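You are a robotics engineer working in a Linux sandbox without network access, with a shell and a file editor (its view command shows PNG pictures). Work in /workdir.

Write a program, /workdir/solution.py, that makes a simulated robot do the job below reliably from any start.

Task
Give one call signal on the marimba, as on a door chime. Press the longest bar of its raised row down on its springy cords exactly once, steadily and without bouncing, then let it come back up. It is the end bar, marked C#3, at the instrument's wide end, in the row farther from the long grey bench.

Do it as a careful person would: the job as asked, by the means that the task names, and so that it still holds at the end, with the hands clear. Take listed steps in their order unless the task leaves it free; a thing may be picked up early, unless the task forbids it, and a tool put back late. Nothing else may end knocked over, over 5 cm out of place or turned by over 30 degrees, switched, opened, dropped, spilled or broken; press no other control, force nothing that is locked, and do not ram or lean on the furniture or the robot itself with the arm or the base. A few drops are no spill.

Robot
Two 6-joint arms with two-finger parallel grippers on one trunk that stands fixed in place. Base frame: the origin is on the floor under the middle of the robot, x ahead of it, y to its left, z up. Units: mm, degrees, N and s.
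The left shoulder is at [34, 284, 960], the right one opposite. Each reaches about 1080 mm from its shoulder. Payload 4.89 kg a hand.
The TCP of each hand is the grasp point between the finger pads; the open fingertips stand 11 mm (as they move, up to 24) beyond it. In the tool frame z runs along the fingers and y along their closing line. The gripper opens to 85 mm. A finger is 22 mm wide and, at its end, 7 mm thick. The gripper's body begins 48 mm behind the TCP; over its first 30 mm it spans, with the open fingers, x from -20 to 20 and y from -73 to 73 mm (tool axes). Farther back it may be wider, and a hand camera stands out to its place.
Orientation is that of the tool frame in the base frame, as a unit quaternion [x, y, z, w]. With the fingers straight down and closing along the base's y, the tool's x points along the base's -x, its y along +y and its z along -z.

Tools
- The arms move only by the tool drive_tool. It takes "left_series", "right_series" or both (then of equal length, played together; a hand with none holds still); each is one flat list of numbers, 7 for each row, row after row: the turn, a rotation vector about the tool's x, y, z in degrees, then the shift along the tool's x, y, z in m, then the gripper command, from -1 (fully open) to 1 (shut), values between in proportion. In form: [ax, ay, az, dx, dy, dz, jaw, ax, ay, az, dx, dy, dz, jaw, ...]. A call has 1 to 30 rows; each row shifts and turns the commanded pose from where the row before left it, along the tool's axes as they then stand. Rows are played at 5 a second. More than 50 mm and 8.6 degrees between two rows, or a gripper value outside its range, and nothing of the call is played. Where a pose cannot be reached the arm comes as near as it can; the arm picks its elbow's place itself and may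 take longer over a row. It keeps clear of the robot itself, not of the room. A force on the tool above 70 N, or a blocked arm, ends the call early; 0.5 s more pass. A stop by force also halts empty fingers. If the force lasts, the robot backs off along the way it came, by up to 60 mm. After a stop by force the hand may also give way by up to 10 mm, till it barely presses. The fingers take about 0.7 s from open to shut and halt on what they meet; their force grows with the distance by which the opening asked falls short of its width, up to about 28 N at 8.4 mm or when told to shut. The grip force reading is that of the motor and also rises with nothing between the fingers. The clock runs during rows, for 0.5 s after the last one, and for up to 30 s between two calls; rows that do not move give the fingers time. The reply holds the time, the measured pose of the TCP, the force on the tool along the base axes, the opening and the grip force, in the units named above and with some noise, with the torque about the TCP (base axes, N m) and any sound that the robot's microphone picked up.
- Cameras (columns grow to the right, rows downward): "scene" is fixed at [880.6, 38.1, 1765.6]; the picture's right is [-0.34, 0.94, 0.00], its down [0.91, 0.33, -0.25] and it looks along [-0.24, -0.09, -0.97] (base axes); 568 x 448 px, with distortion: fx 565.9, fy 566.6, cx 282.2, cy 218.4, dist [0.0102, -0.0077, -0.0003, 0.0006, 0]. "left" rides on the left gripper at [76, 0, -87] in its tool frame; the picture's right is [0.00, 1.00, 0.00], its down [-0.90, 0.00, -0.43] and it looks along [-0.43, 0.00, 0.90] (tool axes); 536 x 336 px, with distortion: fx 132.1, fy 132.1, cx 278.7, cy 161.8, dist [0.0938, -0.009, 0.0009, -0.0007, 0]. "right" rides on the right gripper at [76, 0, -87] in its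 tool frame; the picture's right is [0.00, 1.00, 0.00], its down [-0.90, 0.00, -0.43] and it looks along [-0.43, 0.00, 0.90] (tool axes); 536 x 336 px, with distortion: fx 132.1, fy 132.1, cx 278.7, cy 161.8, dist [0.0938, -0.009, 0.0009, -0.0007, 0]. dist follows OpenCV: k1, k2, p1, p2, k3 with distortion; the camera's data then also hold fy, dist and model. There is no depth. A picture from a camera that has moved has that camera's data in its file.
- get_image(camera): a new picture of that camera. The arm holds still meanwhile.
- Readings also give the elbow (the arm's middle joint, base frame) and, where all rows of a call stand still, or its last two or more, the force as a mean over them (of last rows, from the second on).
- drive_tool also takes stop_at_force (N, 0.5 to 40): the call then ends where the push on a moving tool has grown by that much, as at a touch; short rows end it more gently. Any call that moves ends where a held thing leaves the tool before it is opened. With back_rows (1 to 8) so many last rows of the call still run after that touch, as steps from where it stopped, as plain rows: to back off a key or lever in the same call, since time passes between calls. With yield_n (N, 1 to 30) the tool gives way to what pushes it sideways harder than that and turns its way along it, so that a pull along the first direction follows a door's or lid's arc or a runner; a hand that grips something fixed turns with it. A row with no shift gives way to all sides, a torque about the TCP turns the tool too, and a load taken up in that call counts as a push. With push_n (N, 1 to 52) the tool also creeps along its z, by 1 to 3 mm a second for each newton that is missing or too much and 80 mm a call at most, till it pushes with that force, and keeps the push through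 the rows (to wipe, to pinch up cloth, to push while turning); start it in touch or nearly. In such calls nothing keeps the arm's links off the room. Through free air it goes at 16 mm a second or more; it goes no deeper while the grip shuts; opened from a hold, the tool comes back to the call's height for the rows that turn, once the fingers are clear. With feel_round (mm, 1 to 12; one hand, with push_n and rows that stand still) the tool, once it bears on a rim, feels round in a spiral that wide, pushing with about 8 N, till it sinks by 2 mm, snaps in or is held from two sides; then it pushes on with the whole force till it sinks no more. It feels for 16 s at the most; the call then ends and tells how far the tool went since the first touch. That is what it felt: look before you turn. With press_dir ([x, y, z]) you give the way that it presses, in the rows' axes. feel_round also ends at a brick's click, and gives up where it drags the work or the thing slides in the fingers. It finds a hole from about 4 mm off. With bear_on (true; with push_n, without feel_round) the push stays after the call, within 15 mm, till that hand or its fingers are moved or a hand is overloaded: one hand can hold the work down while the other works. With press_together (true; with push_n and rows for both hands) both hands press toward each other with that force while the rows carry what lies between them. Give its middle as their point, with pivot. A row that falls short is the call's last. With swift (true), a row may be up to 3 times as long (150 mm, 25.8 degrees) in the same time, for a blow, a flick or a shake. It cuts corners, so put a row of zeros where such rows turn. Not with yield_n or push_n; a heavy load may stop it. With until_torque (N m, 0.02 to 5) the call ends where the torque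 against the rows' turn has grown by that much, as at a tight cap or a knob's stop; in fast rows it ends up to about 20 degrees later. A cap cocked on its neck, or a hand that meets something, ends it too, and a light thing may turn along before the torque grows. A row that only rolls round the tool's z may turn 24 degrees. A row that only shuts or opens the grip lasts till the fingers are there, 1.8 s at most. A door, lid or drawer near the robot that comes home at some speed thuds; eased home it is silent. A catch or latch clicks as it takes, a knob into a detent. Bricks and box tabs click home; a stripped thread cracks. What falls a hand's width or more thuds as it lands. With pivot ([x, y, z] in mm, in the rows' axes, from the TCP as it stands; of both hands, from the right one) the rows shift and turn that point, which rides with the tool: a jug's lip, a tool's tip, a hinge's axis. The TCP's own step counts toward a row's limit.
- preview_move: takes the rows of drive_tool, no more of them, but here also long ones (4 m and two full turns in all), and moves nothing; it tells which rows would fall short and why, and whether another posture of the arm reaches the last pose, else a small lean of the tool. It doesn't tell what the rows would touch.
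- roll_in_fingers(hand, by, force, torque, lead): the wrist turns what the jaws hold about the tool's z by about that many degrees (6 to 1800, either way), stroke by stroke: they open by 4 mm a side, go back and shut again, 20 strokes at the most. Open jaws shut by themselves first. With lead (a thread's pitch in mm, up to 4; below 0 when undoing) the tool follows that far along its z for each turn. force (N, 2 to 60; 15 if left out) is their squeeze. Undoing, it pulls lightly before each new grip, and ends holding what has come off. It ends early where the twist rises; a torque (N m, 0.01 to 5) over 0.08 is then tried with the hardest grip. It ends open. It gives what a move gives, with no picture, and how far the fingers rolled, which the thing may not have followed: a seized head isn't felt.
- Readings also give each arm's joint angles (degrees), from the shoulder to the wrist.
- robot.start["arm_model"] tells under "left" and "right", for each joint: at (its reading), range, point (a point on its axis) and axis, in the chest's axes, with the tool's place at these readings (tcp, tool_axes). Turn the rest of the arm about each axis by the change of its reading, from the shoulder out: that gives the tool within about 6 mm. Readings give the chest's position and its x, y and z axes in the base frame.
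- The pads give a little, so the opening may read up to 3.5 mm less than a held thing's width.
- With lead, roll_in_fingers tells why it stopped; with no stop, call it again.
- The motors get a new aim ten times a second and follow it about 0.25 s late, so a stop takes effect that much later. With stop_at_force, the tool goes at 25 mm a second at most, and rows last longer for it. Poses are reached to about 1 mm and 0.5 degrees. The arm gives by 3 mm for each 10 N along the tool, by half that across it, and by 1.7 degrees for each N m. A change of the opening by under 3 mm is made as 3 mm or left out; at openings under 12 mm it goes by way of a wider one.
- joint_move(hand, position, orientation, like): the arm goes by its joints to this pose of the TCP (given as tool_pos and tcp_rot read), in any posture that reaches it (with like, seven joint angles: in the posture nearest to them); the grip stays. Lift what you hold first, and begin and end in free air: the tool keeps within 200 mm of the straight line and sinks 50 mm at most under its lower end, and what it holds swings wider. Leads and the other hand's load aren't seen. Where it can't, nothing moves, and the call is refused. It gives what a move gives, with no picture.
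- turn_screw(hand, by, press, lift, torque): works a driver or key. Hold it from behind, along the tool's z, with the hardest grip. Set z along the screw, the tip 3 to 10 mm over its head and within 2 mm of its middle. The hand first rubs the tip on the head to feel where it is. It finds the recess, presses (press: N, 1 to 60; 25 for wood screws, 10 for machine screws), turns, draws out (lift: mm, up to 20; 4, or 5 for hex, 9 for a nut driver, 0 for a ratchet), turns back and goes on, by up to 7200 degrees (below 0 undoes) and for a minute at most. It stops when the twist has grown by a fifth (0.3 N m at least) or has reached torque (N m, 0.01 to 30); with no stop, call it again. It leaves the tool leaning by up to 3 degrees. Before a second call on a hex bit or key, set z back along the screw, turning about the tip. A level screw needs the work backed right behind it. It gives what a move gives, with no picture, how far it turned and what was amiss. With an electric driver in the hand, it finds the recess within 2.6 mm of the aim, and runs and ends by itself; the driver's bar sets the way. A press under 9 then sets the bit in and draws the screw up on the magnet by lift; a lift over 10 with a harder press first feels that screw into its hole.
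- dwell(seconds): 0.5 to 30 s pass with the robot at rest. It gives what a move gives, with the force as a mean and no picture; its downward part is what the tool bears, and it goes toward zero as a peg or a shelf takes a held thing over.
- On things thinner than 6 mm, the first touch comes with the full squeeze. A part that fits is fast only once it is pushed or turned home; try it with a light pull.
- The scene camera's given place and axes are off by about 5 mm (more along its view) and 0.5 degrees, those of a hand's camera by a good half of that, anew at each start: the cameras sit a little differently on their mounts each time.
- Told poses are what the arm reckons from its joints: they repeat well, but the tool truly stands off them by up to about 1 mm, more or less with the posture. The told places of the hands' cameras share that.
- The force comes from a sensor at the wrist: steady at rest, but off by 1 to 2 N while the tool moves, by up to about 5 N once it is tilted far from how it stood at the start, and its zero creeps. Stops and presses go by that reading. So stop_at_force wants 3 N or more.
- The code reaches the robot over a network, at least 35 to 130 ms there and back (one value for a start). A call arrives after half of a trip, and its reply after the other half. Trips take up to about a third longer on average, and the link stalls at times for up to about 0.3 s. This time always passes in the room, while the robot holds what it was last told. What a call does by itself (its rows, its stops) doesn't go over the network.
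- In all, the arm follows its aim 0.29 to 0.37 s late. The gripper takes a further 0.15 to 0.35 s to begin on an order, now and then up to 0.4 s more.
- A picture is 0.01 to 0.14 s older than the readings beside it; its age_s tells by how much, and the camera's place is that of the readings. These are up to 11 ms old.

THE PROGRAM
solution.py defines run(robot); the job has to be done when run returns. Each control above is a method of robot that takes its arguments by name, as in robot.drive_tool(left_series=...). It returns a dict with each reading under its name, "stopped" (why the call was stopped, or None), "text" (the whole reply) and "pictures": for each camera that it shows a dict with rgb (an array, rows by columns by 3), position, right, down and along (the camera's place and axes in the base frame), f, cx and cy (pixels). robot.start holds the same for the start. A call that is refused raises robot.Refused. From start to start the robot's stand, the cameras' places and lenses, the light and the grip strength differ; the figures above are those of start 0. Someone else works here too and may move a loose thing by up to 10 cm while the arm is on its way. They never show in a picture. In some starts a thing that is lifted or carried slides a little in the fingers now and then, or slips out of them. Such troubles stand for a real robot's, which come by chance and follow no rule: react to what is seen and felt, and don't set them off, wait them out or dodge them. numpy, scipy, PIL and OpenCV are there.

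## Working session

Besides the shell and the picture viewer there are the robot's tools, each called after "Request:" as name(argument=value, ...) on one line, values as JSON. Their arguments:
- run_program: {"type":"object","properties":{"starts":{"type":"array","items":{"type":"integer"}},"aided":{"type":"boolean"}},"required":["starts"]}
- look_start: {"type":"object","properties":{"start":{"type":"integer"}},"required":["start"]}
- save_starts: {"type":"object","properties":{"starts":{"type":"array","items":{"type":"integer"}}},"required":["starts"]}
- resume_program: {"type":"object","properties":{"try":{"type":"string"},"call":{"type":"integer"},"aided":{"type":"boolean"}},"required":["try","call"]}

Start 0 reads:
time_s: 0.0
left_tool_pos: [595.0, 181.9, 1111.9]
left_tcp_rot: [0.0, 1.0, 0.0, 0.0]
left_wrist_force: [0.0, 0.0, 0.0]
left_wrist_torque: [0.0, 0.0, 0.0]
left_gripper_width: 85.3
left_grasp_force: 0.1
left_joint angles: [10.7, 10.6, 0.0, 82.8, 93.5, 90.0, 10.7]
left_elbow: [136.0, 398.0, 1378.0]
right_tool_pos: [624.5, -322.8, 1143.8]
right_tcp_rot: [0.0, 1.0, 0.0, 0.0]
right_wrist_force: [0.0, 0.0, 0.0]
right_wrist_torque: [0.0, 0.0, 0.0]
right_gripper_width: 85.3
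right_grasp_force: 0.0
right_joint angles: [-3.7, 8.8, 0.0, 80.3, 89.2, 90.0, -3.7]
right_elbow: [125.0, -417.1, 1380.2]
chest position: [-0.0, -0.1, 960.2]
chest axes: [[1.0, -0.0002, 0.0], [0.0002, 1.0, 0.0], [0.0, 0.0, 1.0]]
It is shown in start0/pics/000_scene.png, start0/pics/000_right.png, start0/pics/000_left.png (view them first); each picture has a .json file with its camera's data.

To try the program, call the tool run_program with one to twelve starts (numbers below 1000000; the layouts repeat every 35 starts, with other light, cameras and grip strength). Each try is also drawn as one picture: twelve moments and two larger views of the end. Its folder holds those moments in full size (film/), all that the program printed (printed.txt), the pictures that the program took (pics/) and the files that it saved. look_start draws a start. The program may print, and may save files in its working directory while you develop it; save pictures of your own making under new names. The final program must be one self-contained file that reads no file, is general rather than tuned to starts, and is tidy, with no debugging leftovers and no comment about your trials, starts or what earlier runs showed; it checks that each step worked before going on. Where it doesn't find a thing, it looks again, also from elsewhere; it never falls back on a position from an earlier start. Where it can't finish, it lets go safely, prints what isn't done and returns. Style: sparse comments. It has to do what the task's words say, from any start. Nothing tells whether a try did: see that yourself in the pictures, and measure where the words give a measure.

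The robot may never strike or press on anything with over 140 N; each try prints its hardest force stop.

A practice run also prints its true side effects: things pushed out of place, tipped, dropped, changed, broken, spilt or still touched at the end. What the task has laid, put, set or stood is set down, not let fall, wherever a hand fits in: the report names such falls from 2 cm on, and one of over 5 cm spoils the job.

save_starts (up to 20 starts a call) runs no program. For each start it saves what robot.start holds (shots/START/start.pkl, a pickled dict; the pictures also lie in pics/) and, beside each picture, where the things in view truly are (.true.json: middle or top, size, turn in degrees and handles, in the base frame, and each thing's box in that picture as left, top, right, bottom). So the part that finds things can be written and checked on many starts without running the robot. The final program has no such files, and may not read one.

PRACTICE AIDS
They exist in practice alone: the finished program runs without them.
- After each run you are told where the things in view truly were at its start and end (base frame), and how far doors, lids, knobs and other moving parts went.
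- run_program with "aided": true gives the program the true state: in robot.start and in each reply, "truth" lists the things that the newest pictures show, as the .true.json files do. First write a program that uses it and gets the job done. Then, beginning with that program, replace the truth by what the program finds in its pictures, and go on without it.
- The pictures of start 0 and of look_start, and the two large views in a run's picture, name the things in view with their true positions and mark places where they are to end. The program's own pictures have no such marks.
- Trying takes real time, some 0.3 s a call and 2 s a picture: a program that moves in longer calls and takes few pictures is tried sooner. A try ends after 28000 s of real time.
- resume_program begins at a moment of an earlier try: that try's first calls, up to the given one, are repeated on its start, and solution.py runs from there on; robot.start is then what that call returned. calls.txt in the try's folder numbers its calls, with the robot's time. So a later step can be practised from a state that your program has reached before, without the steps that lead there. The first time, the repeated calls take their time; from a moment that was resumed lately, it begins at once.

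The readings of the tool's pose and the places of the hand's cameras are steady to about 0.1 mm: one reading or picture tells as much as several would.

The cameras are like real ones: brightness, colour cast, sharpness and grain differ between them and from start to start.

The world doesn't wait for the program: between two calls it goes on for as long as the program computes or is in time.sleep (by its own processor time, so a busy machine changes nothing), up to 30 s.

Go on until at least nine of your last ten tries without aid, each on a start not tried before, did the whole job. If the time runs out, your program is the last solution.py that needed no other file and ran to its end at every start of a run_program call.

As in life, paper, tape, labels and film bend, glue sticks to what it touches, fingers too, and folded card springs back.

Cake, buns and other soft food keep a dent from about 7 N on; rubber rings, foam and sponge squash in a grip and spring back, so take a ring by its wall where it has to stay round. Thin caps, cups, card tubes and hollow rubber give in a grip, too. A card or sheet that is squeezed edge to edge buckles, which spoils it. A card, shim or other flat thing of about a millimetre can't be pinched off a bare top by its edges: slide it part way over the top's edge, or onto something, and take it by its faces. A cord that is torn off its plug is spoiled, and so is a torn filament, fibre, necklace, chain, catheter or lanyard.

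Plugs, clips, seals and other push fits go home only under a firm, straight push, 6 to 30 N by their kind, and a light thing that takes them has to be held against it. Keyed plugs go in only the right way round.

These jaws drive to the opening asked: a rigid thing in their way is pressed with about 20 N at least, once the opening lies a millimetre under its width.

```bash
cd /workdir; ls -laR . | head -50; cat start0/pics/*.json
```

```text
.:
total 16
drwxr-xr-x  4 agent agent 4096 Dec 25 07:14 .
drwxr-xr-x 22 root  root  4096 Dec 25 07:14 ..
drwxr-xr-x  2 agent agent 4096 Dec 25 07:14 pics
drwxr-xr-x  3 agent agent 4096 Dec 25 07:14 start0

./pics:
total 8
drwxr-xr-x 2 agent agent 4096 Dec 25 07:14 .
drwxr-xr-x 4 agent agent 4096 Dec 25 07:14 ..

./start0:
total 12
drwxr-xr-x 3 agent agent 4096 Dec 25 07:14 .
drwxr-xr-x 4 agent agent 4096 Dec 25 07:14 ..
drwxr-xr-x 2 agent agent 4096 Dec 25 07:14 pics

./start0/pics:
total 756
drwxr-xr-x 2 agent agent   4096 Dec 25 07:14 .
drwxr-xr-x 3 agent agent   4096 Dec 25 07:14 ..
-rw-r--r-- 1 agent agent    268 Jan  1  1970 000_left.json
-rw-r--r-- 1 agent agent 220334 Jan  1  1970 000_left.png
-rw-r--r-- 1 agent agent    272 Jan  1  1970 000_right.json
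-rw-r--r-- 1 agent agent 211821 Jan  1  1970 000_right.png
-rw-r--r-- 1 agent agent    274 Jan  1  1970 000_scene.json
-rw-r--r-- 1 agent agent 317910 Jan  1  1970 000_scene.png
{"position": [517.6, 181.7, 1199.1], "right": [-0.0009, 1.0, 0.0], "down": [0.9027, 0.0008, 0.4303], "along": [0.4303, 0.0004, -0.9027], "f": 132.1, "cx": 278.7, "cy": 161.8, "fy": 132.1, "dist": [0.0938, -0.009, 0.0009, -0.0007, 0], "model": "radial", "age_s": 0.053}{"position": [549.4, -323.4, 1230.0], "right": [-0.0007, 1.0, 0.0006], "down": [0.9026, 0.0003, 0.4304], "along": [0.4304, 0.0008, -0.9026], "f": 132.1, "cx": 278.7, "cy": 161.8, "fy": 132.1, "dist": [0.0938, -0.009, 0.0009, -0.0007, 0], "model": "radial", "age_s": 0.032}{"position": [880.6, 38.1, 1765.6], "right": [-0.3449, 0.9386, 0.0], "down": [0.9077, 0.3336, -0.2546], "along": [-0.2389, -0.0878, -0.9671], "f": 565.9, "cx": 282.2, "cy": 218.4, "fy": 566.6, "dist": [0.0102, -0.0077, -0.0003, 0.0006, 0], "model": "radial", "age_s": 0.061}
```

View /workdir/start0/pics/000_scene.png

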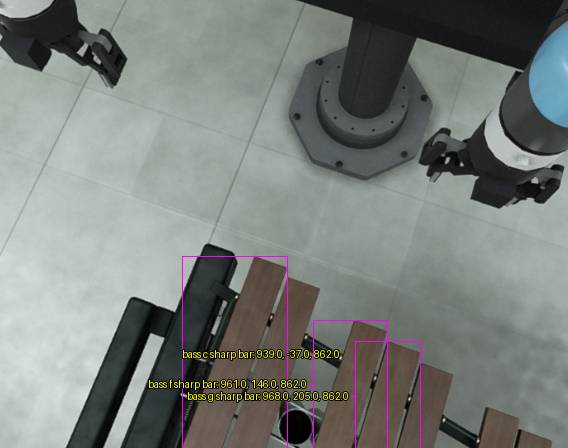

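View /workdir/start0/pics/000_right.png

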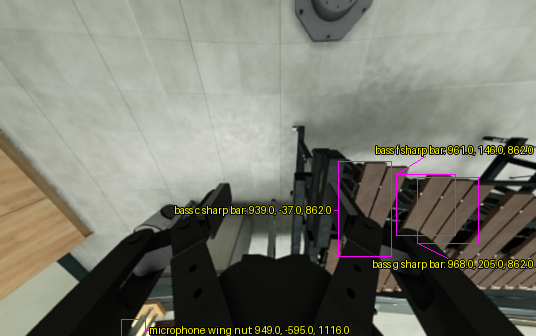

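View /workdir/start0/pics/000_left.png

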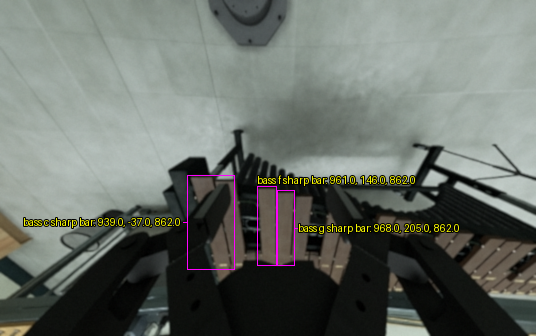

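Request:
save_starts(starts=[0,1,2,3,4,5,6,7,8,9,10,11,12,13,14,15,16,17,18,19])

```text
shots/0: start.pkl, pics/000_scene.true.json, pics/000_right.true.json, pics/000_left.true.json
shots/1: start.pkl, pics/000_scene.true.json, pics/000_right.true.json, pics/000_left.true.json
shots/2: start.pkl, pics/000_scene.true.json, pics/000_right.true.json, pics/000_left.true.json
shots/3: start.pkl, pics/000_scene.true.json, pics/000_right.true.json, pics/000_left.true.json
shots/4: start.pkl, pics/000_scene.true.json, pics/000_right.true.json, pics/000_left.true.json
shots/5: start.pkl, pics/000_scene.true.json, pics/000_right.true.json, pics/000_left.true.json
shots/6: start.pkl, pics/000_scene.true.json, pics/000_right.true.json, pics/000_left.true.json
shots/7: start.pkl, pics/000_scene.true.json, pics/000_right.true.json, pics/000_left.true.json
shots/8: start.pkl, pics/000_scene.true.json, pics/000_right.true.json, pics/000_left.true.json
shots/9: start.pkl, pics/000_scene.true.json, pics/000_right.true.json, pics/000_left.true.json
shots/10: start.pkl, pics/000_scene.true.json, pics/000_right.true.json, pics/000_left.true.json
shots/11: start.pkl, pics/000_scene.true.json, pics/000_right.true.json, pics/000_left.true.json
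shots/12: start.pkl, pics/000_scene.true.json, pics/000_right.true.json, pics/000_left.true.json
shots/13: start.pkl, pics/000_scene.true.json, pics/000_right.true.json, pics/000_left.true.json
shots/14: start.pkl, pics/000_scene.true.json, pics/000_right.true.json, pics/000_left.true.json
shots/15: start.pkl, pics/000_scene.true.json, pics/000_right.true.json, pics/000_left.true.json
shots/16: start.pkl, pics/000_scene.true.json, pics/000_right.true.json, pics/000_left.true.json
shots/17: start.pkl, pics/000_scene.true.json, pics/000_right.true.json, pics/000_left.true.json
shots/18: start.pkl, pics/000_scene.true.json, pics/000_right.true.json, pics/000_left.true.json
shots/19: start.pkl, pics/000_scene.true.json, pics/000_right.true.json, pics/000_left.true.json
```

Request:
look_start(start=1)

```text
time_s: 0.0
left_tool_pos: [557.4, 302.4, 1108.2]
left_tcp_rot: [0.0, 1.0, 0.0, 0.0]
left_wrist_force: [0.0, 0.0, 0.0]
left_wrist_torque: [0.0, 0.0, 0.0]
left_gripper_width: 85.2
left_grasp_force: 0.0
left_joint angles: [-1.9, 0.3, 0.0, 94.7, 95.1, 90.0, -1.9]
left_elbow: [63.2, 413.0, 1384.9]
right_tool_pos: [611.3, -289.3, 1082.6]
right_tcp_rot: [0.0, 1.0, 0.0, 0.001]
right_wrist_force: [0.0, 0.0, 0.0]
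right_wrist_torque: [0.0, 0.0, 0.0]
right_gripper_width: 85.2
right_grasp_force: 0.1
right_joint angles: [-0.3, 8.4, 0.0, 89.8, 98.3, 90.0, -0.3]
right_elbow: [122.0, -413.1, 1379.8]
chest position: [0.0, -0.1, 959.8]
chest axes: [[1.0, -0.0002, 0.0], [0.0002, 1.0, 0.0], [0.0, 0.0, 1.0]]
pictures: runs/002_start1/pics/000_scene.png, runs/002_start1/pics/000_right.png, runs/002_start1/pics/000_left.png
```

Request:
save_starts(starts=[20,21,22,23,24,25,26,27,28,29,30,31,32,33,34])

```text
shots/20: start.pkl, pics/000_scene.true.json, pics/000_right.true.json, pics/000_left.true.json
shots/21: start.pkl, pics/000_scene.true.json, pics/000_right.true.json, pics/000_left.true.json
shots/22: start.pkl, pics/000_scene.true.json, pics/000_right.true.json, pics/000_left.true.json
shots/23: start.pkl, pics/000_scene.true.json, pics/000_right.true.json, pics/000_left.true.json
shots/24: start.pkl, pics/000_scene.true.json, pics/000_right.true.json, pics/000_left.true.json
shots/25: start.pkl, pics/000_scene.true.json, pics/000_right.true.json, pics/000_left.true.json
shots/26: start.pkl, pics/000_scene.true.json, pics/000_right.true.json, pics/000_left.true.json
shots/27: start.pkl, pics/000_scene.true.json, pics/000_right.true.json, pics/000_left.true.json
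shots/28: start.pkl, pics/000_scene.true.json, pics/000_right.true.json, pics/000_left.true.json
shots/29: start.pkl, pics/000_scene.true.json, pics/000_right.true.json, pics/000_left.true.json
shots/30: start.pkl, pics/000_scene.true.json, pics/000_right.true.json, pics/000_left.true.json
shots/31: start.pkl, pics/000_scene.true.json, pics/000_right.true.json, pics/000_left.true.json
shots/32: start.pkl, pics/000_scene.true.json, pics/000_right.true.json, pics/000_left.true.json
shots/33: start.pkl, pics/000_scene.true.json, pics/000_right.true.json, pics/000_left.true.json
shots/34: start.pkl, pics/000_scene.true.json, pics/000_right.true.json, pics/000_left.true.json
```

```bash
cd /workdir; cat shots/0/pics/*.true.json; echo; python3 -c "
import pickle
d=pickle.load(open('shots/0/start.pkl','rb'))
for k,v in d.items():
    if k=='pictures':
        for c,p in v.items(): print(c,{a:(b if a!='rgb' else b.shape) for a,b in p.items()})
    else: print(k,v)
"; nproc; python3 -V; python3 -c "import cv2,scipy,numpy;print(cv2.__version__,scipy.__version__,numpy.__version__)"
```

```text
{"time_s": 0.0, "things": [{"name": "bass c sharp bar", "centre": [939.0, -37.0, 862.0], "moves": "slides", "axis": [0.0, 0.0, -1.0], "now": -0.0, "shut_open": [0.0, 5.0], "box": [187, 175, 234, 269]}, {"name": "microphone wing nut", "centre": [949.0, -595.0, 1116.0], "handles": [[947.0, -588.0, 1116.0]], "moves": "turns", "axis": [-0.26, 0.97, 0.0], "pivot": [952.0, -607.0, 1116.0], "now": -0.0, "shut_open": [0.0, 90.0]}, {"name": "bass f sharp bar", "centre": [961.0, 146.0, 862.0], "moves": "slides", "axis": [0.0, 0.0, -1.0], "now": -0.0, "shut_open": [0.0, 5.0], "box": [257, 186, 276, 265]}, {"name": "bass g sharp bar", "centre": [968.0, 205.0, 862.0], "moves": "slides", "axis": [0.0, 0.0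, -1.0], "now": -0.0, "shut_open": [0.0, 5.0], "box": [277, 190, 294, 265]}]}{"time_s": 0.0, "things": [{"name": "bass c sharp bar", "centre": [939.0, -37.0, 862.0], "moves": "slides", "axis": [0.0, 0.0, -1.0], "now": -0.0, "shut_open": [0.0, 5.0], "box": [338, 161, 391, 256]}, {"name": "microphone wing nut", "centre": [949.0, -595.0, 1116.0], "handles": [[947.0, -588.0, 1116.0]], "moves": "turns", "axis": [-0.26, 0.97, 0.0], "pivot": [952.0, -607.0, 1116.0], "now": -0.0, "shut_open": [0.0, 90.0], "box": [121, 319, 145, 347]}, {"name": "bass f sharp bar", "centre": [961.0, 146.0, 862.0], "moves": "slides", "axis": [0.0, 0.0, -1.0], "now": -0.0, "shut_open": [0.0, 5.0], "box": [396, 174, 455, 235]}, {"name": "bass g sharp bar", "centre": [968.0, 205.0, 862.0], "moves": "slides", "axis": [0.0, 0.0, -1.0], "now": -0.0, "shut_open": [0.0, 5.0], "box": [417, 177, 478, 243]}]}{"time_s": 0.0, "things": [{"name": "bass c sharp bar", "centre": [939.0, -37.0, 862.0], "moves": "slides", "axis": [0.0, 0.0, -1.0], "now": -0.0, "shut_open": [0.0, 5.0], "box": [182, 256, 287, 449]}, {"name": "microphone wing nut", "centre": [949.0, -595.0, 1116.0], "handles": [[947.0, -588.0, 1116.0]], "moves": "turns", "axis": [-0.26, 0.97, 0.0], "pivot": [952.0, -607.0, 1116.0], "now": -0.0, "shut_open": [0.0, 90.0]}, {"name": "bass f sharp bar", "centre": [961.0, 146.0, 862.0], "moves": "slides", "axis": [0.0, 0.0, -1.0], "now": -0.0, "shut_open": [0.0, 5.0], "box": [313, 320, 387, 450]}, {"name": "bass g sharp bar", "centre": [968.0, 205.0, 862.0], "moves": "slides", "axis": [0.0, 0.0, -1.0], "now": -0.0, "shut_open": [0.0, 5.0], "box": [355, 341, 420, 450]}]}
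stopped None
text time_s: 0.0
left_tool_pos: [595.0, 181.9, 1111.9]
left_tcp_rot: [0.0, 1.0, 0.0, 0.0]
left_wrist_force: [0.0, 0.0, 0.0]
left_wrist_torque: [0.0, 0.0, 0.0]
left_gripper_width: 85.3
left_grasp_force: 0.1
left_joint angles: [10.7, 10.6, 0.0, 82.8, 93.5, 90.0, 10.7]
left_elbow: [136.0, 398.0, 1378.0]
right_tool_pos: [624.5, -322.8, 1143.8]
right_tcp_rot: [0.0, 1.0, 0.0, 0.0]
right_wrist_force: [0.0, 0.0, 0.0]
right_wrist_torque: [0.0, 0.0, 0.0]
right_gripper_width: 85.3
right_grasp_force: 0.0
right_joint angles: [-3.7, 8.8, 0.0, 80.3, 89.2, 90.0, -3.7]
right_elbow: [125.0, -417.1, 1380.2]
chest position: [-0.0, -0.1, 960.2]
chest axes: [[1.0, -0.0002, 0.0], [0.0002, 1.0, 0.0], [0.0, 0.0, 1.0]]
time_s 0.0
left_tool_pos [595.0, 181.9, 1111.9]
left_tcp_rot [0.0, 1.0, 0.0, 0.0]
left_wrist_force [0.0, 0.0, 0.0]
left_wrist_torque [0.0, 0.0, 0.0]
left_gripper_width 85.3
left_grasp_force 0.1
left_joint angles [10.7, 10.6, 0.0, 82.8, 93.5, 90.0, 10.7]
left_elbow [136.0, 398.0, 1378.0]
right_tool_pos [624.5, -322.8, 1143.8]
right_tcp_rot [0.0, 1.0, 0.0, 0.0]
right_wrist_force [0.0, 0.0, 0.0]
right_wrist_torque [0.0, 0.0, 0.0]
right_gripper_width 85.3
right_grasp_force 0.0
right_joint angles [-3.7, 8.8, 0.0, 80.3, 89.2, 90.0, -3.7]
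right_elbow [125.0, -417.1, 1380.2]
chest position [-0.0, -0.1, 960.2]
chest axes [[1.0, -0.0002, 0.0], [0.0002, 1.0, 0.0], [0.0, 0.0, 1.0]]
scene {'position': array([ 880.6,   38.1, 1765.6]), 'right': array([-0.3449,  0.9386,  0.    ]), 'down': array([ 0.9077,  0.3336, -0.2546]), 'along': array([-0.2389, -0.0878, -0.9671]), 'f': 565.9, 'cx': 282.2, 'cy': 218.4, 'fy': 566.6, 'dist': array([ 0.0102, -0.0077, -0.0003,  0.0006,  0.    ]), 'model': 'radial', 'age_s': 0.061, 'rgb': (448, 568, 3)}
right {'position': array([ 549.4, -323.4, 1230. ]), 'right': array([-7.e-04,  1.e+00,  6.e-04]), 'down': array([9.026e-01, 3.000e-04, 4.304e-01]), 'along': array([ 4.304e-01,  8.000e-04, -9.026e-01]), 'f': 132.1, 'cx': 278.7, 'cy': 161.8, 'fy': 132.1, 'dist': array([ 0.0938, -0.009 ,  0.0009, -0.0007,  0.    ]), 'model': 'radial', 'age_s': 0.032, 'rgb': (336, 536, 3)}
left {'position': array([ 517.6,  181.7, 1199.1]), 'right': array([-9.e-04,  1.e+00,  0.e+00]), 'down': array([9.027e-01, 8.000e-04, 4.303e-01]), 'along': array([ 4.303e-01,  4.000e-04, -9.027e-01]), 'f': 132.1, 'cx': 278.7, 'cy': 161.8, 'fy': 132.1, 'dist': array([ 0.0938, -0.009 ,  0.0009, -0.0007,  0.    ]), 'model': 'radial', 'age_s': 0.053, 'rgb': (336, 536, 3)}
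arm_model {'left': {'at': [10.74, 10.64, 0.0, 82.82, 93.47, 89.99, 10.73], 'range': [[-170.0, 170.0], [-95.0, 112.0], [0.0, 0.0], [2.0, 164.0], [-66.0, 273.0], [-170.0, 170.0], [-175.0, 175.0]], 'point': [[60.0, 420.0, 0.0], [34.3, 284.4, 0.0], [34.3, 284.4, 0.0], [135.8, 398.5, 417.7], [520.2, 325.6, 394.1], [496.6, 200.8, 394.1], [594.8, 182.2, 294.1]], 'axis': [[0.0, 0.0, -1.0], [0.1863, 0.9825, 0.0], [0.0, 0.0, 0.0], [0.1863, 0.9825, 0.0], [-0.1863, -0.9825, 0.0], [0.9825, -0.1863, 0.0003], [-0.0003, 0.0003, 1.0]], 'slides': [False, False, False, False, False, False, False], 'tcp': [594.9, 182.1, 152.1], 'tool_axes': [[-1.0, 0.0001, -0.0003], [0.0001, 1.0, -0.0003], [0.0003, -0.0003, -1.0]]}, 'right': {'at': [-3.75, 8.82, 0.0, 80.34, 89.16, 90.01, -3.74], 'range': [[-170.0, 170.0], [-95.0, 112.0], [0.0, 0.0], [2.0, 164.0], [-66.0, 273.0], [-170.0, 170.0], [-175.0, 175.0]], 'point': [[60.0, -420.0, 0.0], [69.0, -282.3, 0.0], [69.0, -282.3, 0.0], [125.5, -417.3, 420.0], [516.6, -442.9, 425.7], [524.9, -316.2, 425.7], [624.7, -322.7, 325.8]], 'axis': [[0.0, 0.0, 1.0], [0.0654, 0.9979, 0.0], [0.0, 0.0, 0.0], [0.0654, 0.9979, 0.0], [-0.0654, -0.9979, 0.0], [-0.9979, 0.0654, -0.0001], [0.0001, -0.0002, -1.0]], 'slides': [False, False, False, False, False, False, False], 'tcp': [624.7, -322.8, 183.7], 'tool_axes': [[-1.0, 0.0002, -0.0001], [0.0002, 1.0, -0.0002], [0.0001, -0.0002, -1.0]]}}
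2
Python 3.13.15
4.12.0 1.16.1 2.3.5
```

```bash
cd /workdir; cat > ov.py <<'E'
import pickle,json,numpy as np,cv2
ims=[]
for s in range(35):
    d=pickle.load(open(f'shots/{s}/start.pkl','rb'))
    t={}
    for c in ('scene','left','right'):
        for th in json.load(open(f'shots/{s}/pics/000_{c}.true.json'))['things']: t[th['name']]=th
    p=d['pictures']['scene']
    print(s,[ (k.replace('bass ','').replace(' sharp bar','#'),v['centre']) for k,v in t.items()], 'cam',p['position'],p['rgb'].shape,d['pictures']['left']['rgb'].shape,d['pictures']['left']['f'],'L',d['left_tool_pos'],'R',d['right_tool_pos'],d['chest position'])
    im=cv2.resize(p['rgb'][:,:,::-1],(426,336)).copy()
    cv2.putText(im,str(s),(5,25),0,0.9,(0,255,255),2)
    ims.append(im)
ims.append(ims[0]*0)
for k in range(3):
    cv2.imwrite(f'pics/ov{k}.png',np.vstack([np.hstack(ims[12*k+4*r:12*k+4*r+4]) for r in range(3)]))
E
python3 ov.py
```

```text
0 [('c#', [939.0, -37.0, 862.0]), ('microphone wing nut', [949.0, -595.0, 1116.0]), ('f#', [961.0, 146.0, 862.0]), ('g#', [968.0, 205.0, 862.0])] cam [ 880.6   38.1 1765.6] (448, 568, 3) (336, 536, 3) 132.1 L [595.0, 181.9, 1111.9] R [624.5, -322.8, 1143.8] [-0.0, -0.1, 960.2]
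1 [('c#', [939.0, 13.0, 862.0])] cam [ 961.4   94.  1792. ] (448, 568, 3) (336, 536, 3) 132.1 L [557.4, 302.4, 1108.2] R [611.3, -289.3, 1082.6] [0.0, -0.1, 959.8]
2 [('c#', [989.0, 13.0, 862.0])] cam [1026.2  -54.1 1727.7] (448, 568, 3) (336, 536, 3) 132.1 L [596.0, 263.3, 1154.8] R [534.3, -169.5, 1080.5] [-0.0, 0.0, 959.9]
3 [('c#', [939.0, -37.0, 862.0])] cam [ 916.2   -1.9 1759.5] (448, 568, 3) (336, 536, 3) 132.1 L [569.0, 226.2, 1081.1] R [538.9, -250.4, 1085.2] [0.1, 0.0, 960.0]
4 [('c#', [939.0, 13.0, 862.0])] cam [ 843.3   28.1 1787.2] (448, 568, 3) (336, 536, 3) 132.1 L [582.7, 231.4, 1134.5] R [598.0, -273.7, 1073.7] [0.0, -0.0, 960.0]
5 [('c#', [989.0, 13.0, 862.0]), ('g#', [1018.0, 255.0, 862.0]), ('f#', [1011.0, 196.0, 862.0]), ('a#', [1025.0, 312.0, 862.0]), ('tenor c#', [1040.0, 424.0, 862.0])] cam [ 894.5   27.  1787.9] (448, 568, 3) (336, 536, 3) 132.1 L [658.6, 299.0, 1062.6] R [535.7, -164.0, 1114.3] [0.0, 0.1, 959.8]
6 [('c#', [939.0, -37.0, 862.0])] cam [ 905.5 -171.3 1710.7] (448, 568, 3) (336, 536, 3) 132.1 L [541.2, 146.0, 1147.7] R [526.4, -193.1, 1115.7] [-0.1, 0.1, 960.0]
7 [('c#', [939.0, 13.0, 862.0]), ('g#', [968.0, 255.0, 862.0]), ('f#', [961.0, 196.0, 862.0]), ('a#', [975.0, 313.0, 862.0])] cam [ 926.3  442.8 2050. ] (448, 568, 3) (336, 536, 3) 132.1 L [626.8, 273.4, 1125.8] R [528.4, -186.4, 1131.6] [-0.1, 0.1, 960.0]
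8 [('c#', [989.0, 13.0, 862.0]), ('a#', [1025.0, 312.0, 862.0]), ('g#', [1018.0, 255.0, 862.0])] cam [ 868.2   69.3 1841.2] (448, 568, 3) (336, 536, 3) 132.1 L [631.3, 356.0, 1063.7] R [538.8, -259.8, 1079.5] [0.0, -0.0, 960.0]
9 [('c#', [939.0, -37.0, 862.0]), ('f#', [961.0, 146.0, 862.0]), ('g#', [968.0, 205.0, 862.0]), ('d#', [946.0, 25.0, 862.0]), ('a#', [975.0, 262.0, 862.0])] cam [1150.6  -96.4 2023.5] (448, 568, 3) (336, 536, 3) 132.1 L [617.0, 164.7, 1056.9] R [562.5, -225.2, 1119.6] [-0.1, -0.0, 960.1]
10 [('c#', [939.0, 13.0, 862.0])] cam [ 765.2  125.4 1795.7] (448, 568, 3) (336, 536, 3) 132.1 L [534.7, 277.7, 1150.2] R [517.4, -214.1, 1096.0] [0.0, 0.0, 960.0]
11 [('c#', [989.0, 13.0, 862.0])] cam [1118.9  246.5 2081.3] (448, 568, 3) (336, 536, 3) 132.1 L [496.8, 260.8, 1132.4] R [527.3, -191.3, 1079.0] [0.1, 0.0, 960.1]
12 [('c#', [939.0, -37.0, 862.0]), ('f#', [961.0, 146.0, 862.0]), ('g#', [968.0, 205.0, 862.0]), ('a#', [975.0, 262.0, 862.0]), ('d#', [946.0, 25.0, 862.0])] cam [1042.4 -104.5 1738.9] (448, 568, 3) (336, 536, 3) 132.1 L [622.6, 187.4, 1072.4] R [646.4, -364.9, 1104.5] [0.2, 0.2, 960.1]
13 [('c#', [939.0, 13.0, 862.0])] cam [ 786.3   36.8 1772.8] (448, 568, 3) (336, 536, 3) 132.1 L [522.6, 205.0, 1150.8] R [531.7, -177.0, 1105.7] [0.2, 0.1, 960.0]
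14 [('c#', [989.0, 13.0, 862.0])] cam [ 875.    47.3 1783.7] (448, 568, 3) (336, 536, 3) 132.1 L [514.6, 222.3, 1085.6] R [583.8, -225.6, 1068.8] [0.0, -0.1, 959.9]
15 [('c#', [939.0, -37.0, 862.0]), ('g#', [968.0, 205.0, 862.0]), ('f#', [961.0, 146.0, 862.0]), ('a#', [975.0, 262.0, 862.0]), ('d#', [946.0, 25.0, 862.0]), ('tenor c#', [990.0, 374.0, 862.0])] cam [ 972.6  -37.2 1739.2] (448, 568, 3) (336, 536, 3) 132.1 L [647.2, 217.0, 1076.8] R [593.9, -260.9, 1100.3] [0.1, 0.2, 959.9]
16 [('c#', [939.0, 13.0, 862.0]), ('g#', [968.0, 255.0, 862.0]), ('f#', [961.0, 196.0, 862.0]), ('a#', [975.0, 313.0, 862.0]), ('d#', [946.0, 75.0, 862.0]), ('tenor c#', [990.0, 424.0, 862.0]), ('tenor d#', [997.0, 478.0, 862.0])] cam [ 987.2  -24.9 1744.7] (448, 568, 3) (336, 536, 3) 132.1 L [678.5, 284.8, 1053.1] R [532.0, -175.9, 1134.2] [0.1, -0.0, 960.1]
17 [('c#', [989.0, 13.0, 862.0])] cam [ 832.3   56.5 1784.9] (448, 568, 3) (336, 536, 3) 132.1 L [579.8, 213.0, 1137.9] R [520.1, -209.0, 1110.4] [0.0, -0.0, 959.9]
18 [('c#', [939.0, -37.0, 862.0])] cam [1025.2    5.5 1721.9] (448, 568, 3) (336, 536, 3) 132.1 L [538.4, 155.5, 1089.6] R [671.7, -324.7, 1062.5] [0.0, -0.0, 960.0]
19 [('c#', [939.0, 13.0, 862.0])] cam [ 920.9  149.7 1784.1] (448, 568, 3) (336, 536, 3) 132.1 L [500.6, 252.4, 1155.8] R [631.3, -251.3, 1054.8] [0.1, 0.1, 960.1]
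20 [('c#', [989.0, 13.0, 862.0])] cam [ 986.5  -43.4 1780.7] (448, 568, 3) (336, 536, 3) 132.1 L [518.6, 213.2, 1145.8] R [572.5, -248.8, 1102.4] [-0.1, 0.0, 959.9]
21 [('c#', [939.0, -37.0, 862.0])] cam [ 953.9   47.5 1798.7] (448, 568, 3) (336, 536, 3) 132.1 L [581.7, 248.3, 1110.4] R [661.6, -365.5, 1064.3] [0.2, -0.1, 959.9]
22 [('c#', [939.0, 13.0, 862.0]), ('g#', [968.0, 255.0, 862.0]), ('f#', [961.0, 196.0, 862.0]), ('a#', [975.0, 312.0, 862.0]), ('d#', [946.0, 75.0, 862.0]), ('tenor c#', [990.0, 424.0, 862.0]), ('tenor d#', [997.0, 478.0, 862.0])] cam [ 996.5   20.8 1741.9] (448, 568, 3) (336, 536, 3) 132.1 L [688.2, 272.0, 1051.8] R [587.2, -196.3, 1136.8] [0.1, 0.1, 960.2]
23 [('c#', [989.0, 13.0, 862.0])] cam [ 947.3   27.6 1758.4] (448, 568, 3) (336, 536, 3) 132.1 L [532.6, 175.1, 1143.6] R [531.1, -178.6, 1153.6] [0.1, -0.1, 960.0]
24 [('c#', [939.0, 13.0, 862.0])] cam [ 859.9 -113.1 1794.7] (448, 568, 3) (336, 536, 3) 132.1 L [519.5, 210.2, 1139.0] R [638.3, -286.5, 1107.4] [-0.2, -0.2, 959.9]
25 [('c#', [989.0, 13.0, 862.0])] cam [ 998.3 -115.7 1761.2] (448, 568, 3) (336, 536, 3) 132.1 L [502.3, 250.3, 1114.3] R [516.2, -217.5, 1147.3] [-0.1, 0.2, 960.0]
26 [('c#', [939.0, 13.0, 862.0])] cam [ 830.7   22.1 1794.4] (448, 568, 3) (336, 536, 3) 132.1 L [576.2, 303.2, 1132.2] R [530.6, -180.5, 1138.7] [-0.1, 0.0, 960.0]
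27 [('c#', [989.0, 13.0, 862.0]), ('g#', [1018.0, 255.0, 862.0]), ('a#', [1025.0, 312.0, 862.0]), ('f#', [1011.0, 196.0, 862.0])] cam [ 987.4  159.6 1770.4] (448, 568, 3) (336, 536, 3) 132.1 L [651.8, 308.1, 1095.5] R [645.0, -263.9, 1076.4] [0.1, -0.1, 960.1]
28 [('c#', [939.0, 13.0, 862.0])] cam [ 916.6  -40.1 1769.4] (448, 568, 3) (336, 536, 3) 132.1 L [524.0, 198.8, 1072.3] R [581.6, -303.2, 1053.7] [0.1, -0.1, 959.9]
29 [('c#', [989.0, 13.0, 862.0])] cam [ 978.9 -107.1 1744.4] (448, 568, 3) (336, 536, 3) 132.1 L [620.5, 247.0, 1122.5] R [526.5, -193.3, 1088.7] [0.0, -0.1, 960.0]
30 [('c#', [939.0, 13.0, 862.0])] cam [ 958.1  181.2 1758.2] (448, 568, 3) (336, 536, 3) 132.1 L [527.8, 281.4, 1113.0] R [511.9, -226.9, 1117.0] [0.1, -0.1, 960.1]
31 [('c#', [989.0, 13.0, 862.0])] cam [ 926.1   -4.9 1801.4] (448, 568, 3) (336, 536, 3) 132.1 L [498.7, 255.3, 1149.9] R [522.1, -202.9, 1097.7] [0.1, 0.0, 959.9]
32 [('c#', [989.0, 13.0, 862.0])] cam [ 835.5  -24.7 1797.5] (448, 568, 3) (336, 536, 3) 132.1 L [529.7, 184.5, 1143.9] R [496.0, -259.9, 1097.7] [0.1, 0.1, 960.0]
33 [('c#', [989.0, 13.0, 862.0])] cam [ 992.5  145.  1794.7] (448, 568, 3) (336, 536, 3) 132.1 L [496.0, 261.2, 1120.3] R [697.2, -318.5, 1053.3] [-0.1, -0.0, 959.9]
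34 [('c#', [989.0, 13.0, 862.0])] cam [ 935.6  -20.  1751.4] (448, 568, 3) (336, 536, 3) 132.1 L [521.5, 204.9, 1077.4] R [528.1, -187.1, 1102.5] [0.1, -0.1, 960.1]
```

View /workdir/pics/ov0.png

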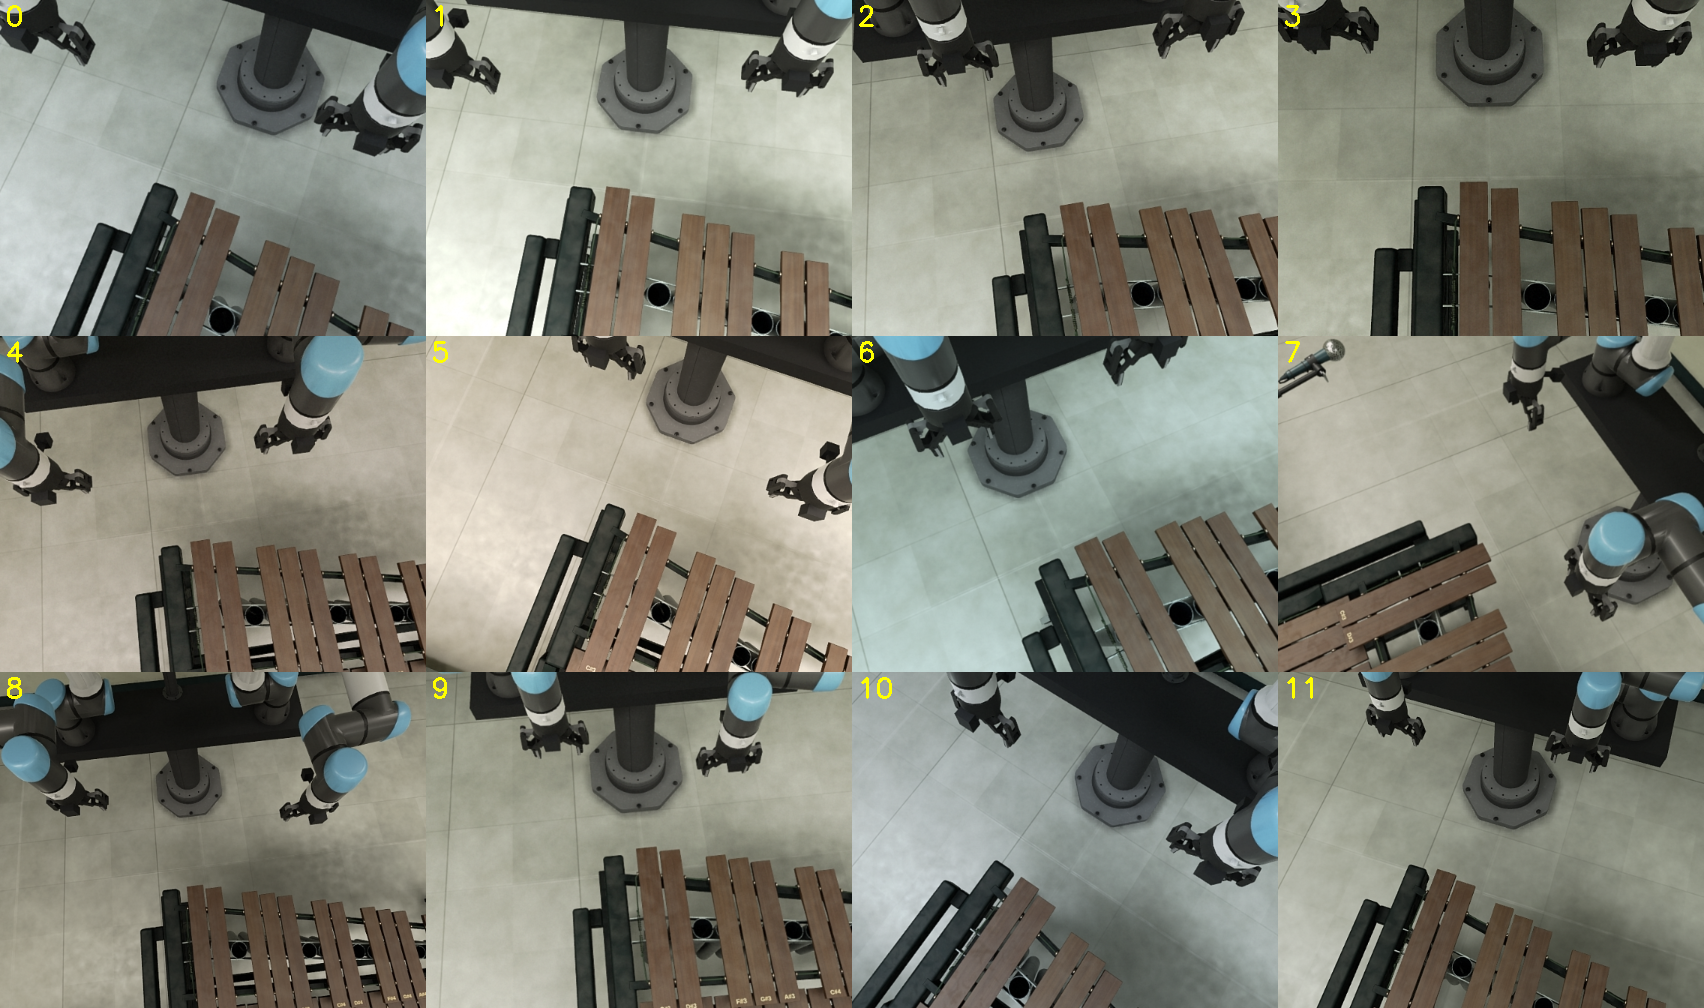

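View /workdir/pics/ov1.png

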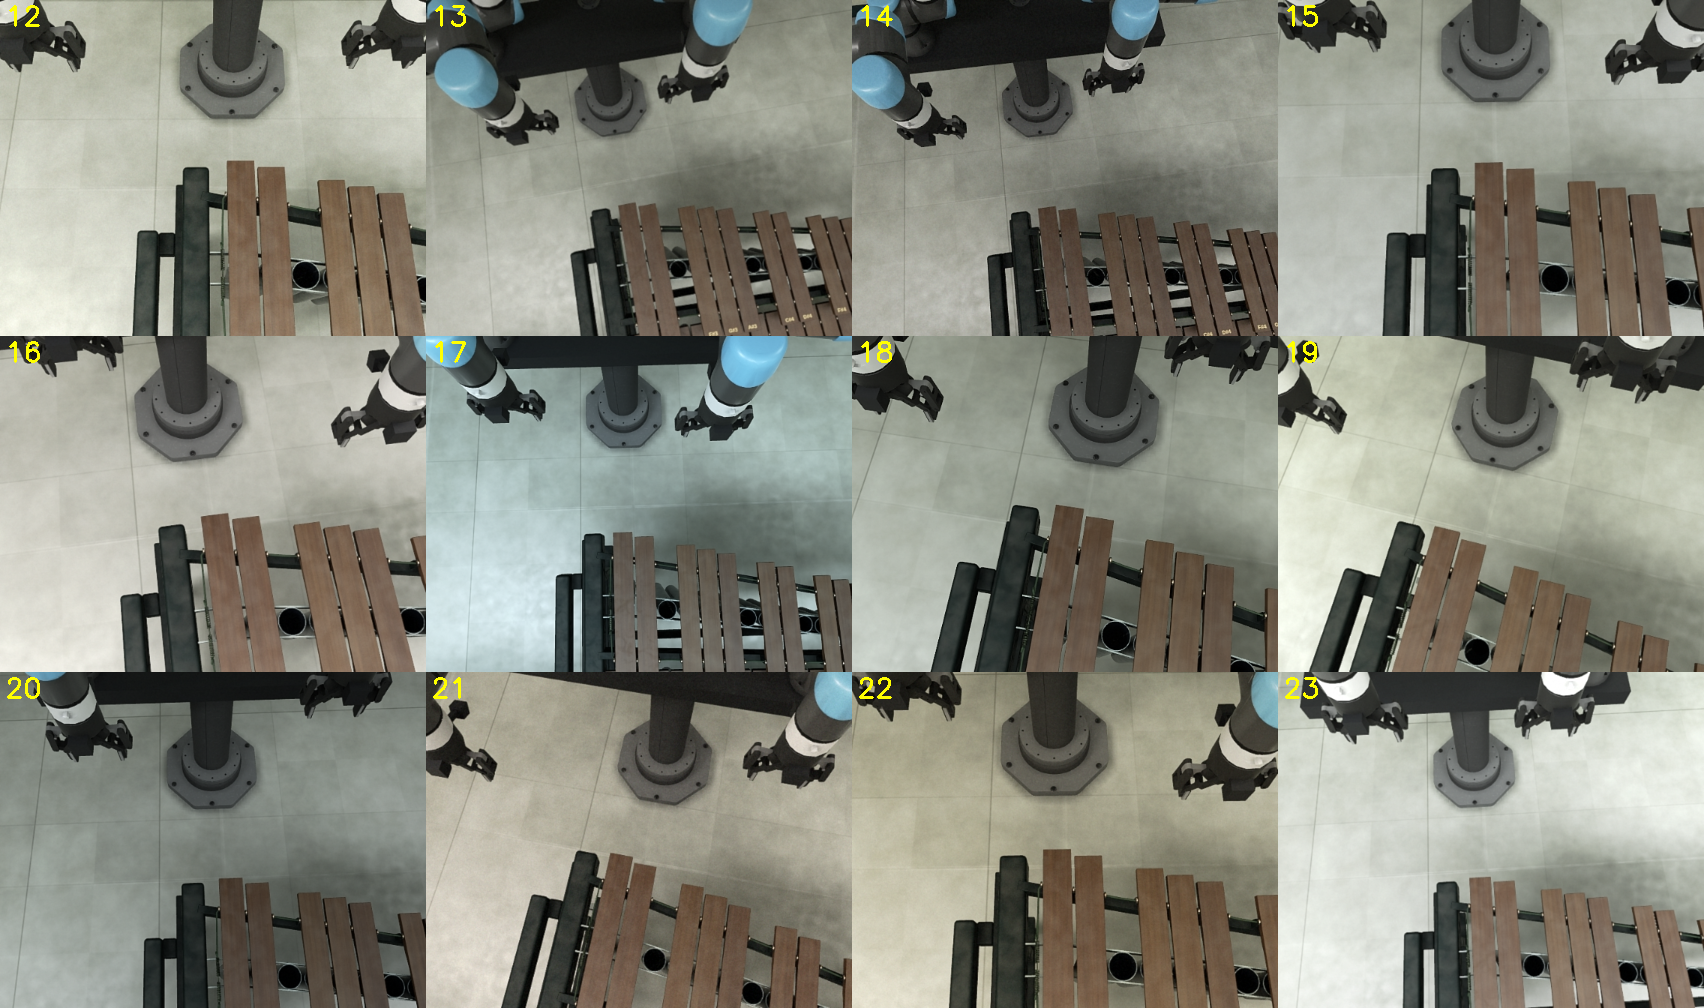

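View /workdir/pics/ov2.png

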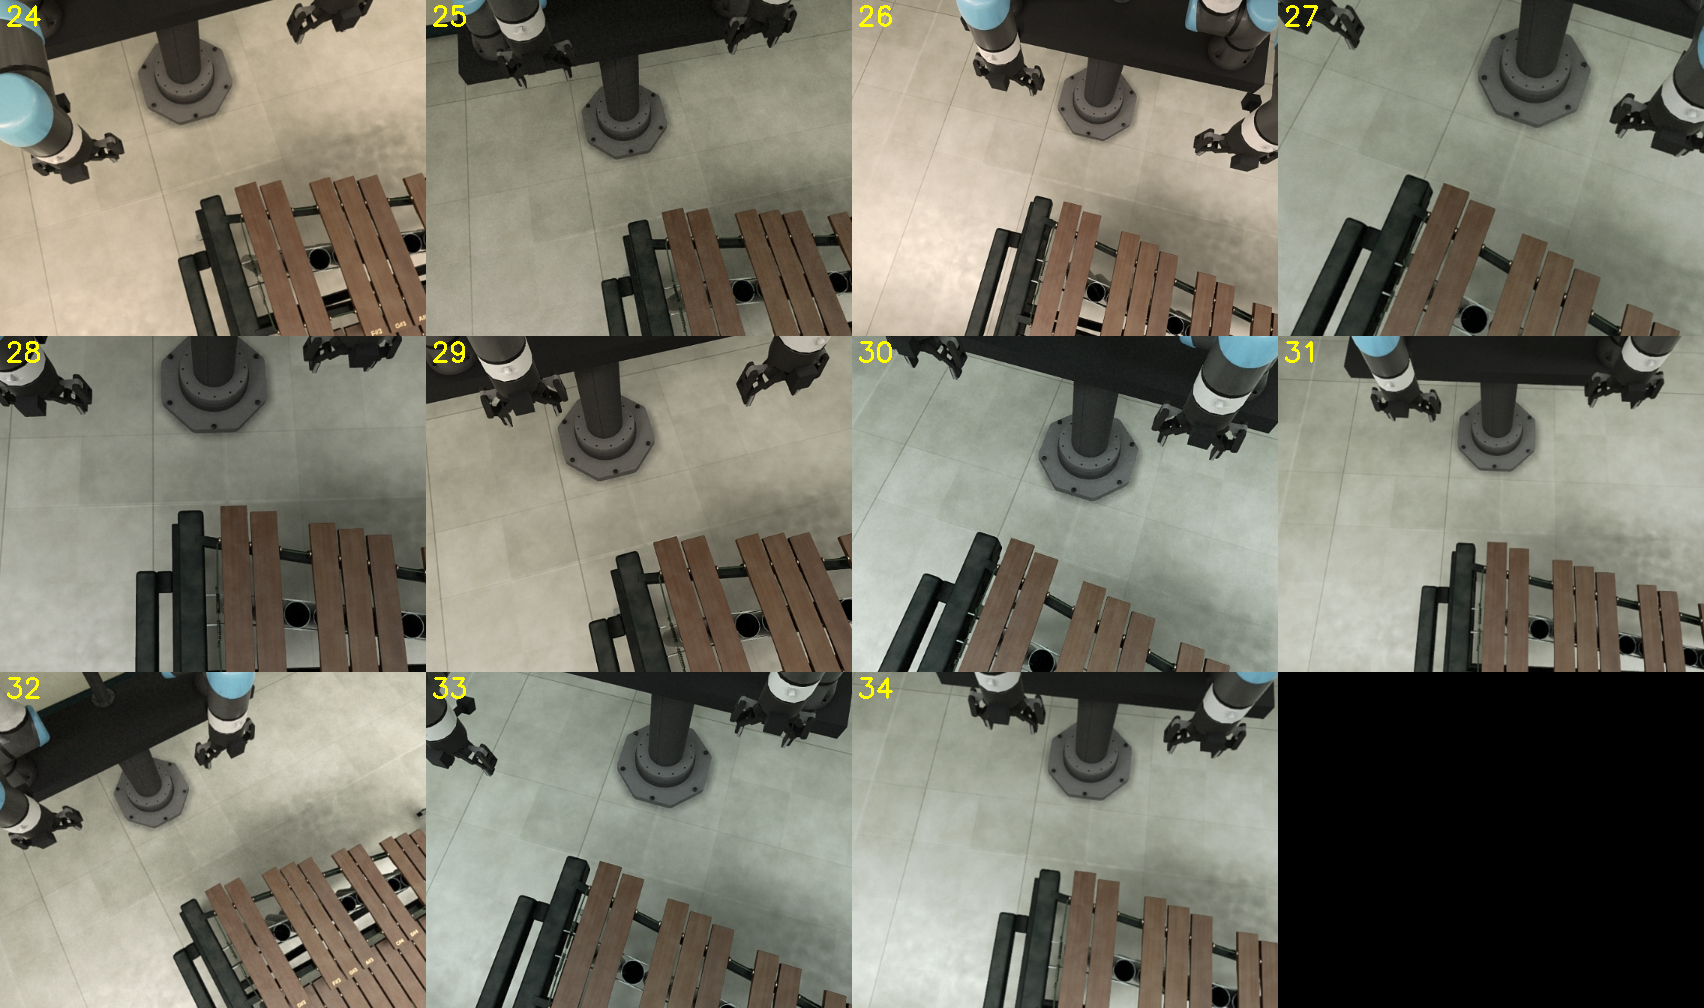

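```bash
cd /workdir; cat > geo.py <<'E'
import pickle,json,numpy as np,cv2
def project(p,P):
    d=np.asarray(P,float)-p['position']
    z=d@p['along']; x=(d@p['right'])/z; y=(d@p['down'])/z
    k1,k2,p1,p2,k3=p.get('dist',np.zeros(5))
    r2=x*x+y*y; g=1+k1*r2+k2*r2*r2+k3*r2**3
    u=x*g+2*p1*x*y+p2*(r2+2*x*x); v=y*g+p1*(r2+2*y*y)+2*p2*x*y
    ok=(z>0)&(r2<6)
    return np.where(ok,p['f']*u+p['cx'],-99),np.where(ok,p.get('fy',p['f'])*v+p['cy'],-99)
def rect(p,z,x0=600,x1=1300,y0=-250,y1=450,s=1.0):
    X,Y=np.meshgrid(np.arange(x0,x1,s),np.arange(y0,y1,s),indexing='ij')
    u,v=project(p,np.stack([X,Y,X*0+z],-1))
    return cv2.remap(p['rgb'],u.astype('f4'),v.astype('f4'),cv2.INTER_LINEAR)
def load(s):
    d=pickle.load(open(f'shots/{s}/start.pkl','rb'))
    t=[th for th in json.load(open(f'shots/{s}/pics/000_scene.true.json'))['things'] if th['name']=='bass c sharp bar'][0]
    return d,np.array(t['centre'])
if __name__=='__main__':
    rows=[]
    for s in (7,9):
        d,c=load(s)
        r=[]
        for cam in ('scene','left','right'):
            im=rect(d['pictures'][cam],862,y1=350).copy()
            cv2.drawMarker(im,(int(c[1]+250),int(c[0]-600)),(0,255,0))
            r.append(im)
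        rows.append(np.hstack(r))
    cv2.imwrite('pics/r.png',np.vstack(rows)[:,:,::-1])
E
python3 geo.py
```

```text
(no output)
```

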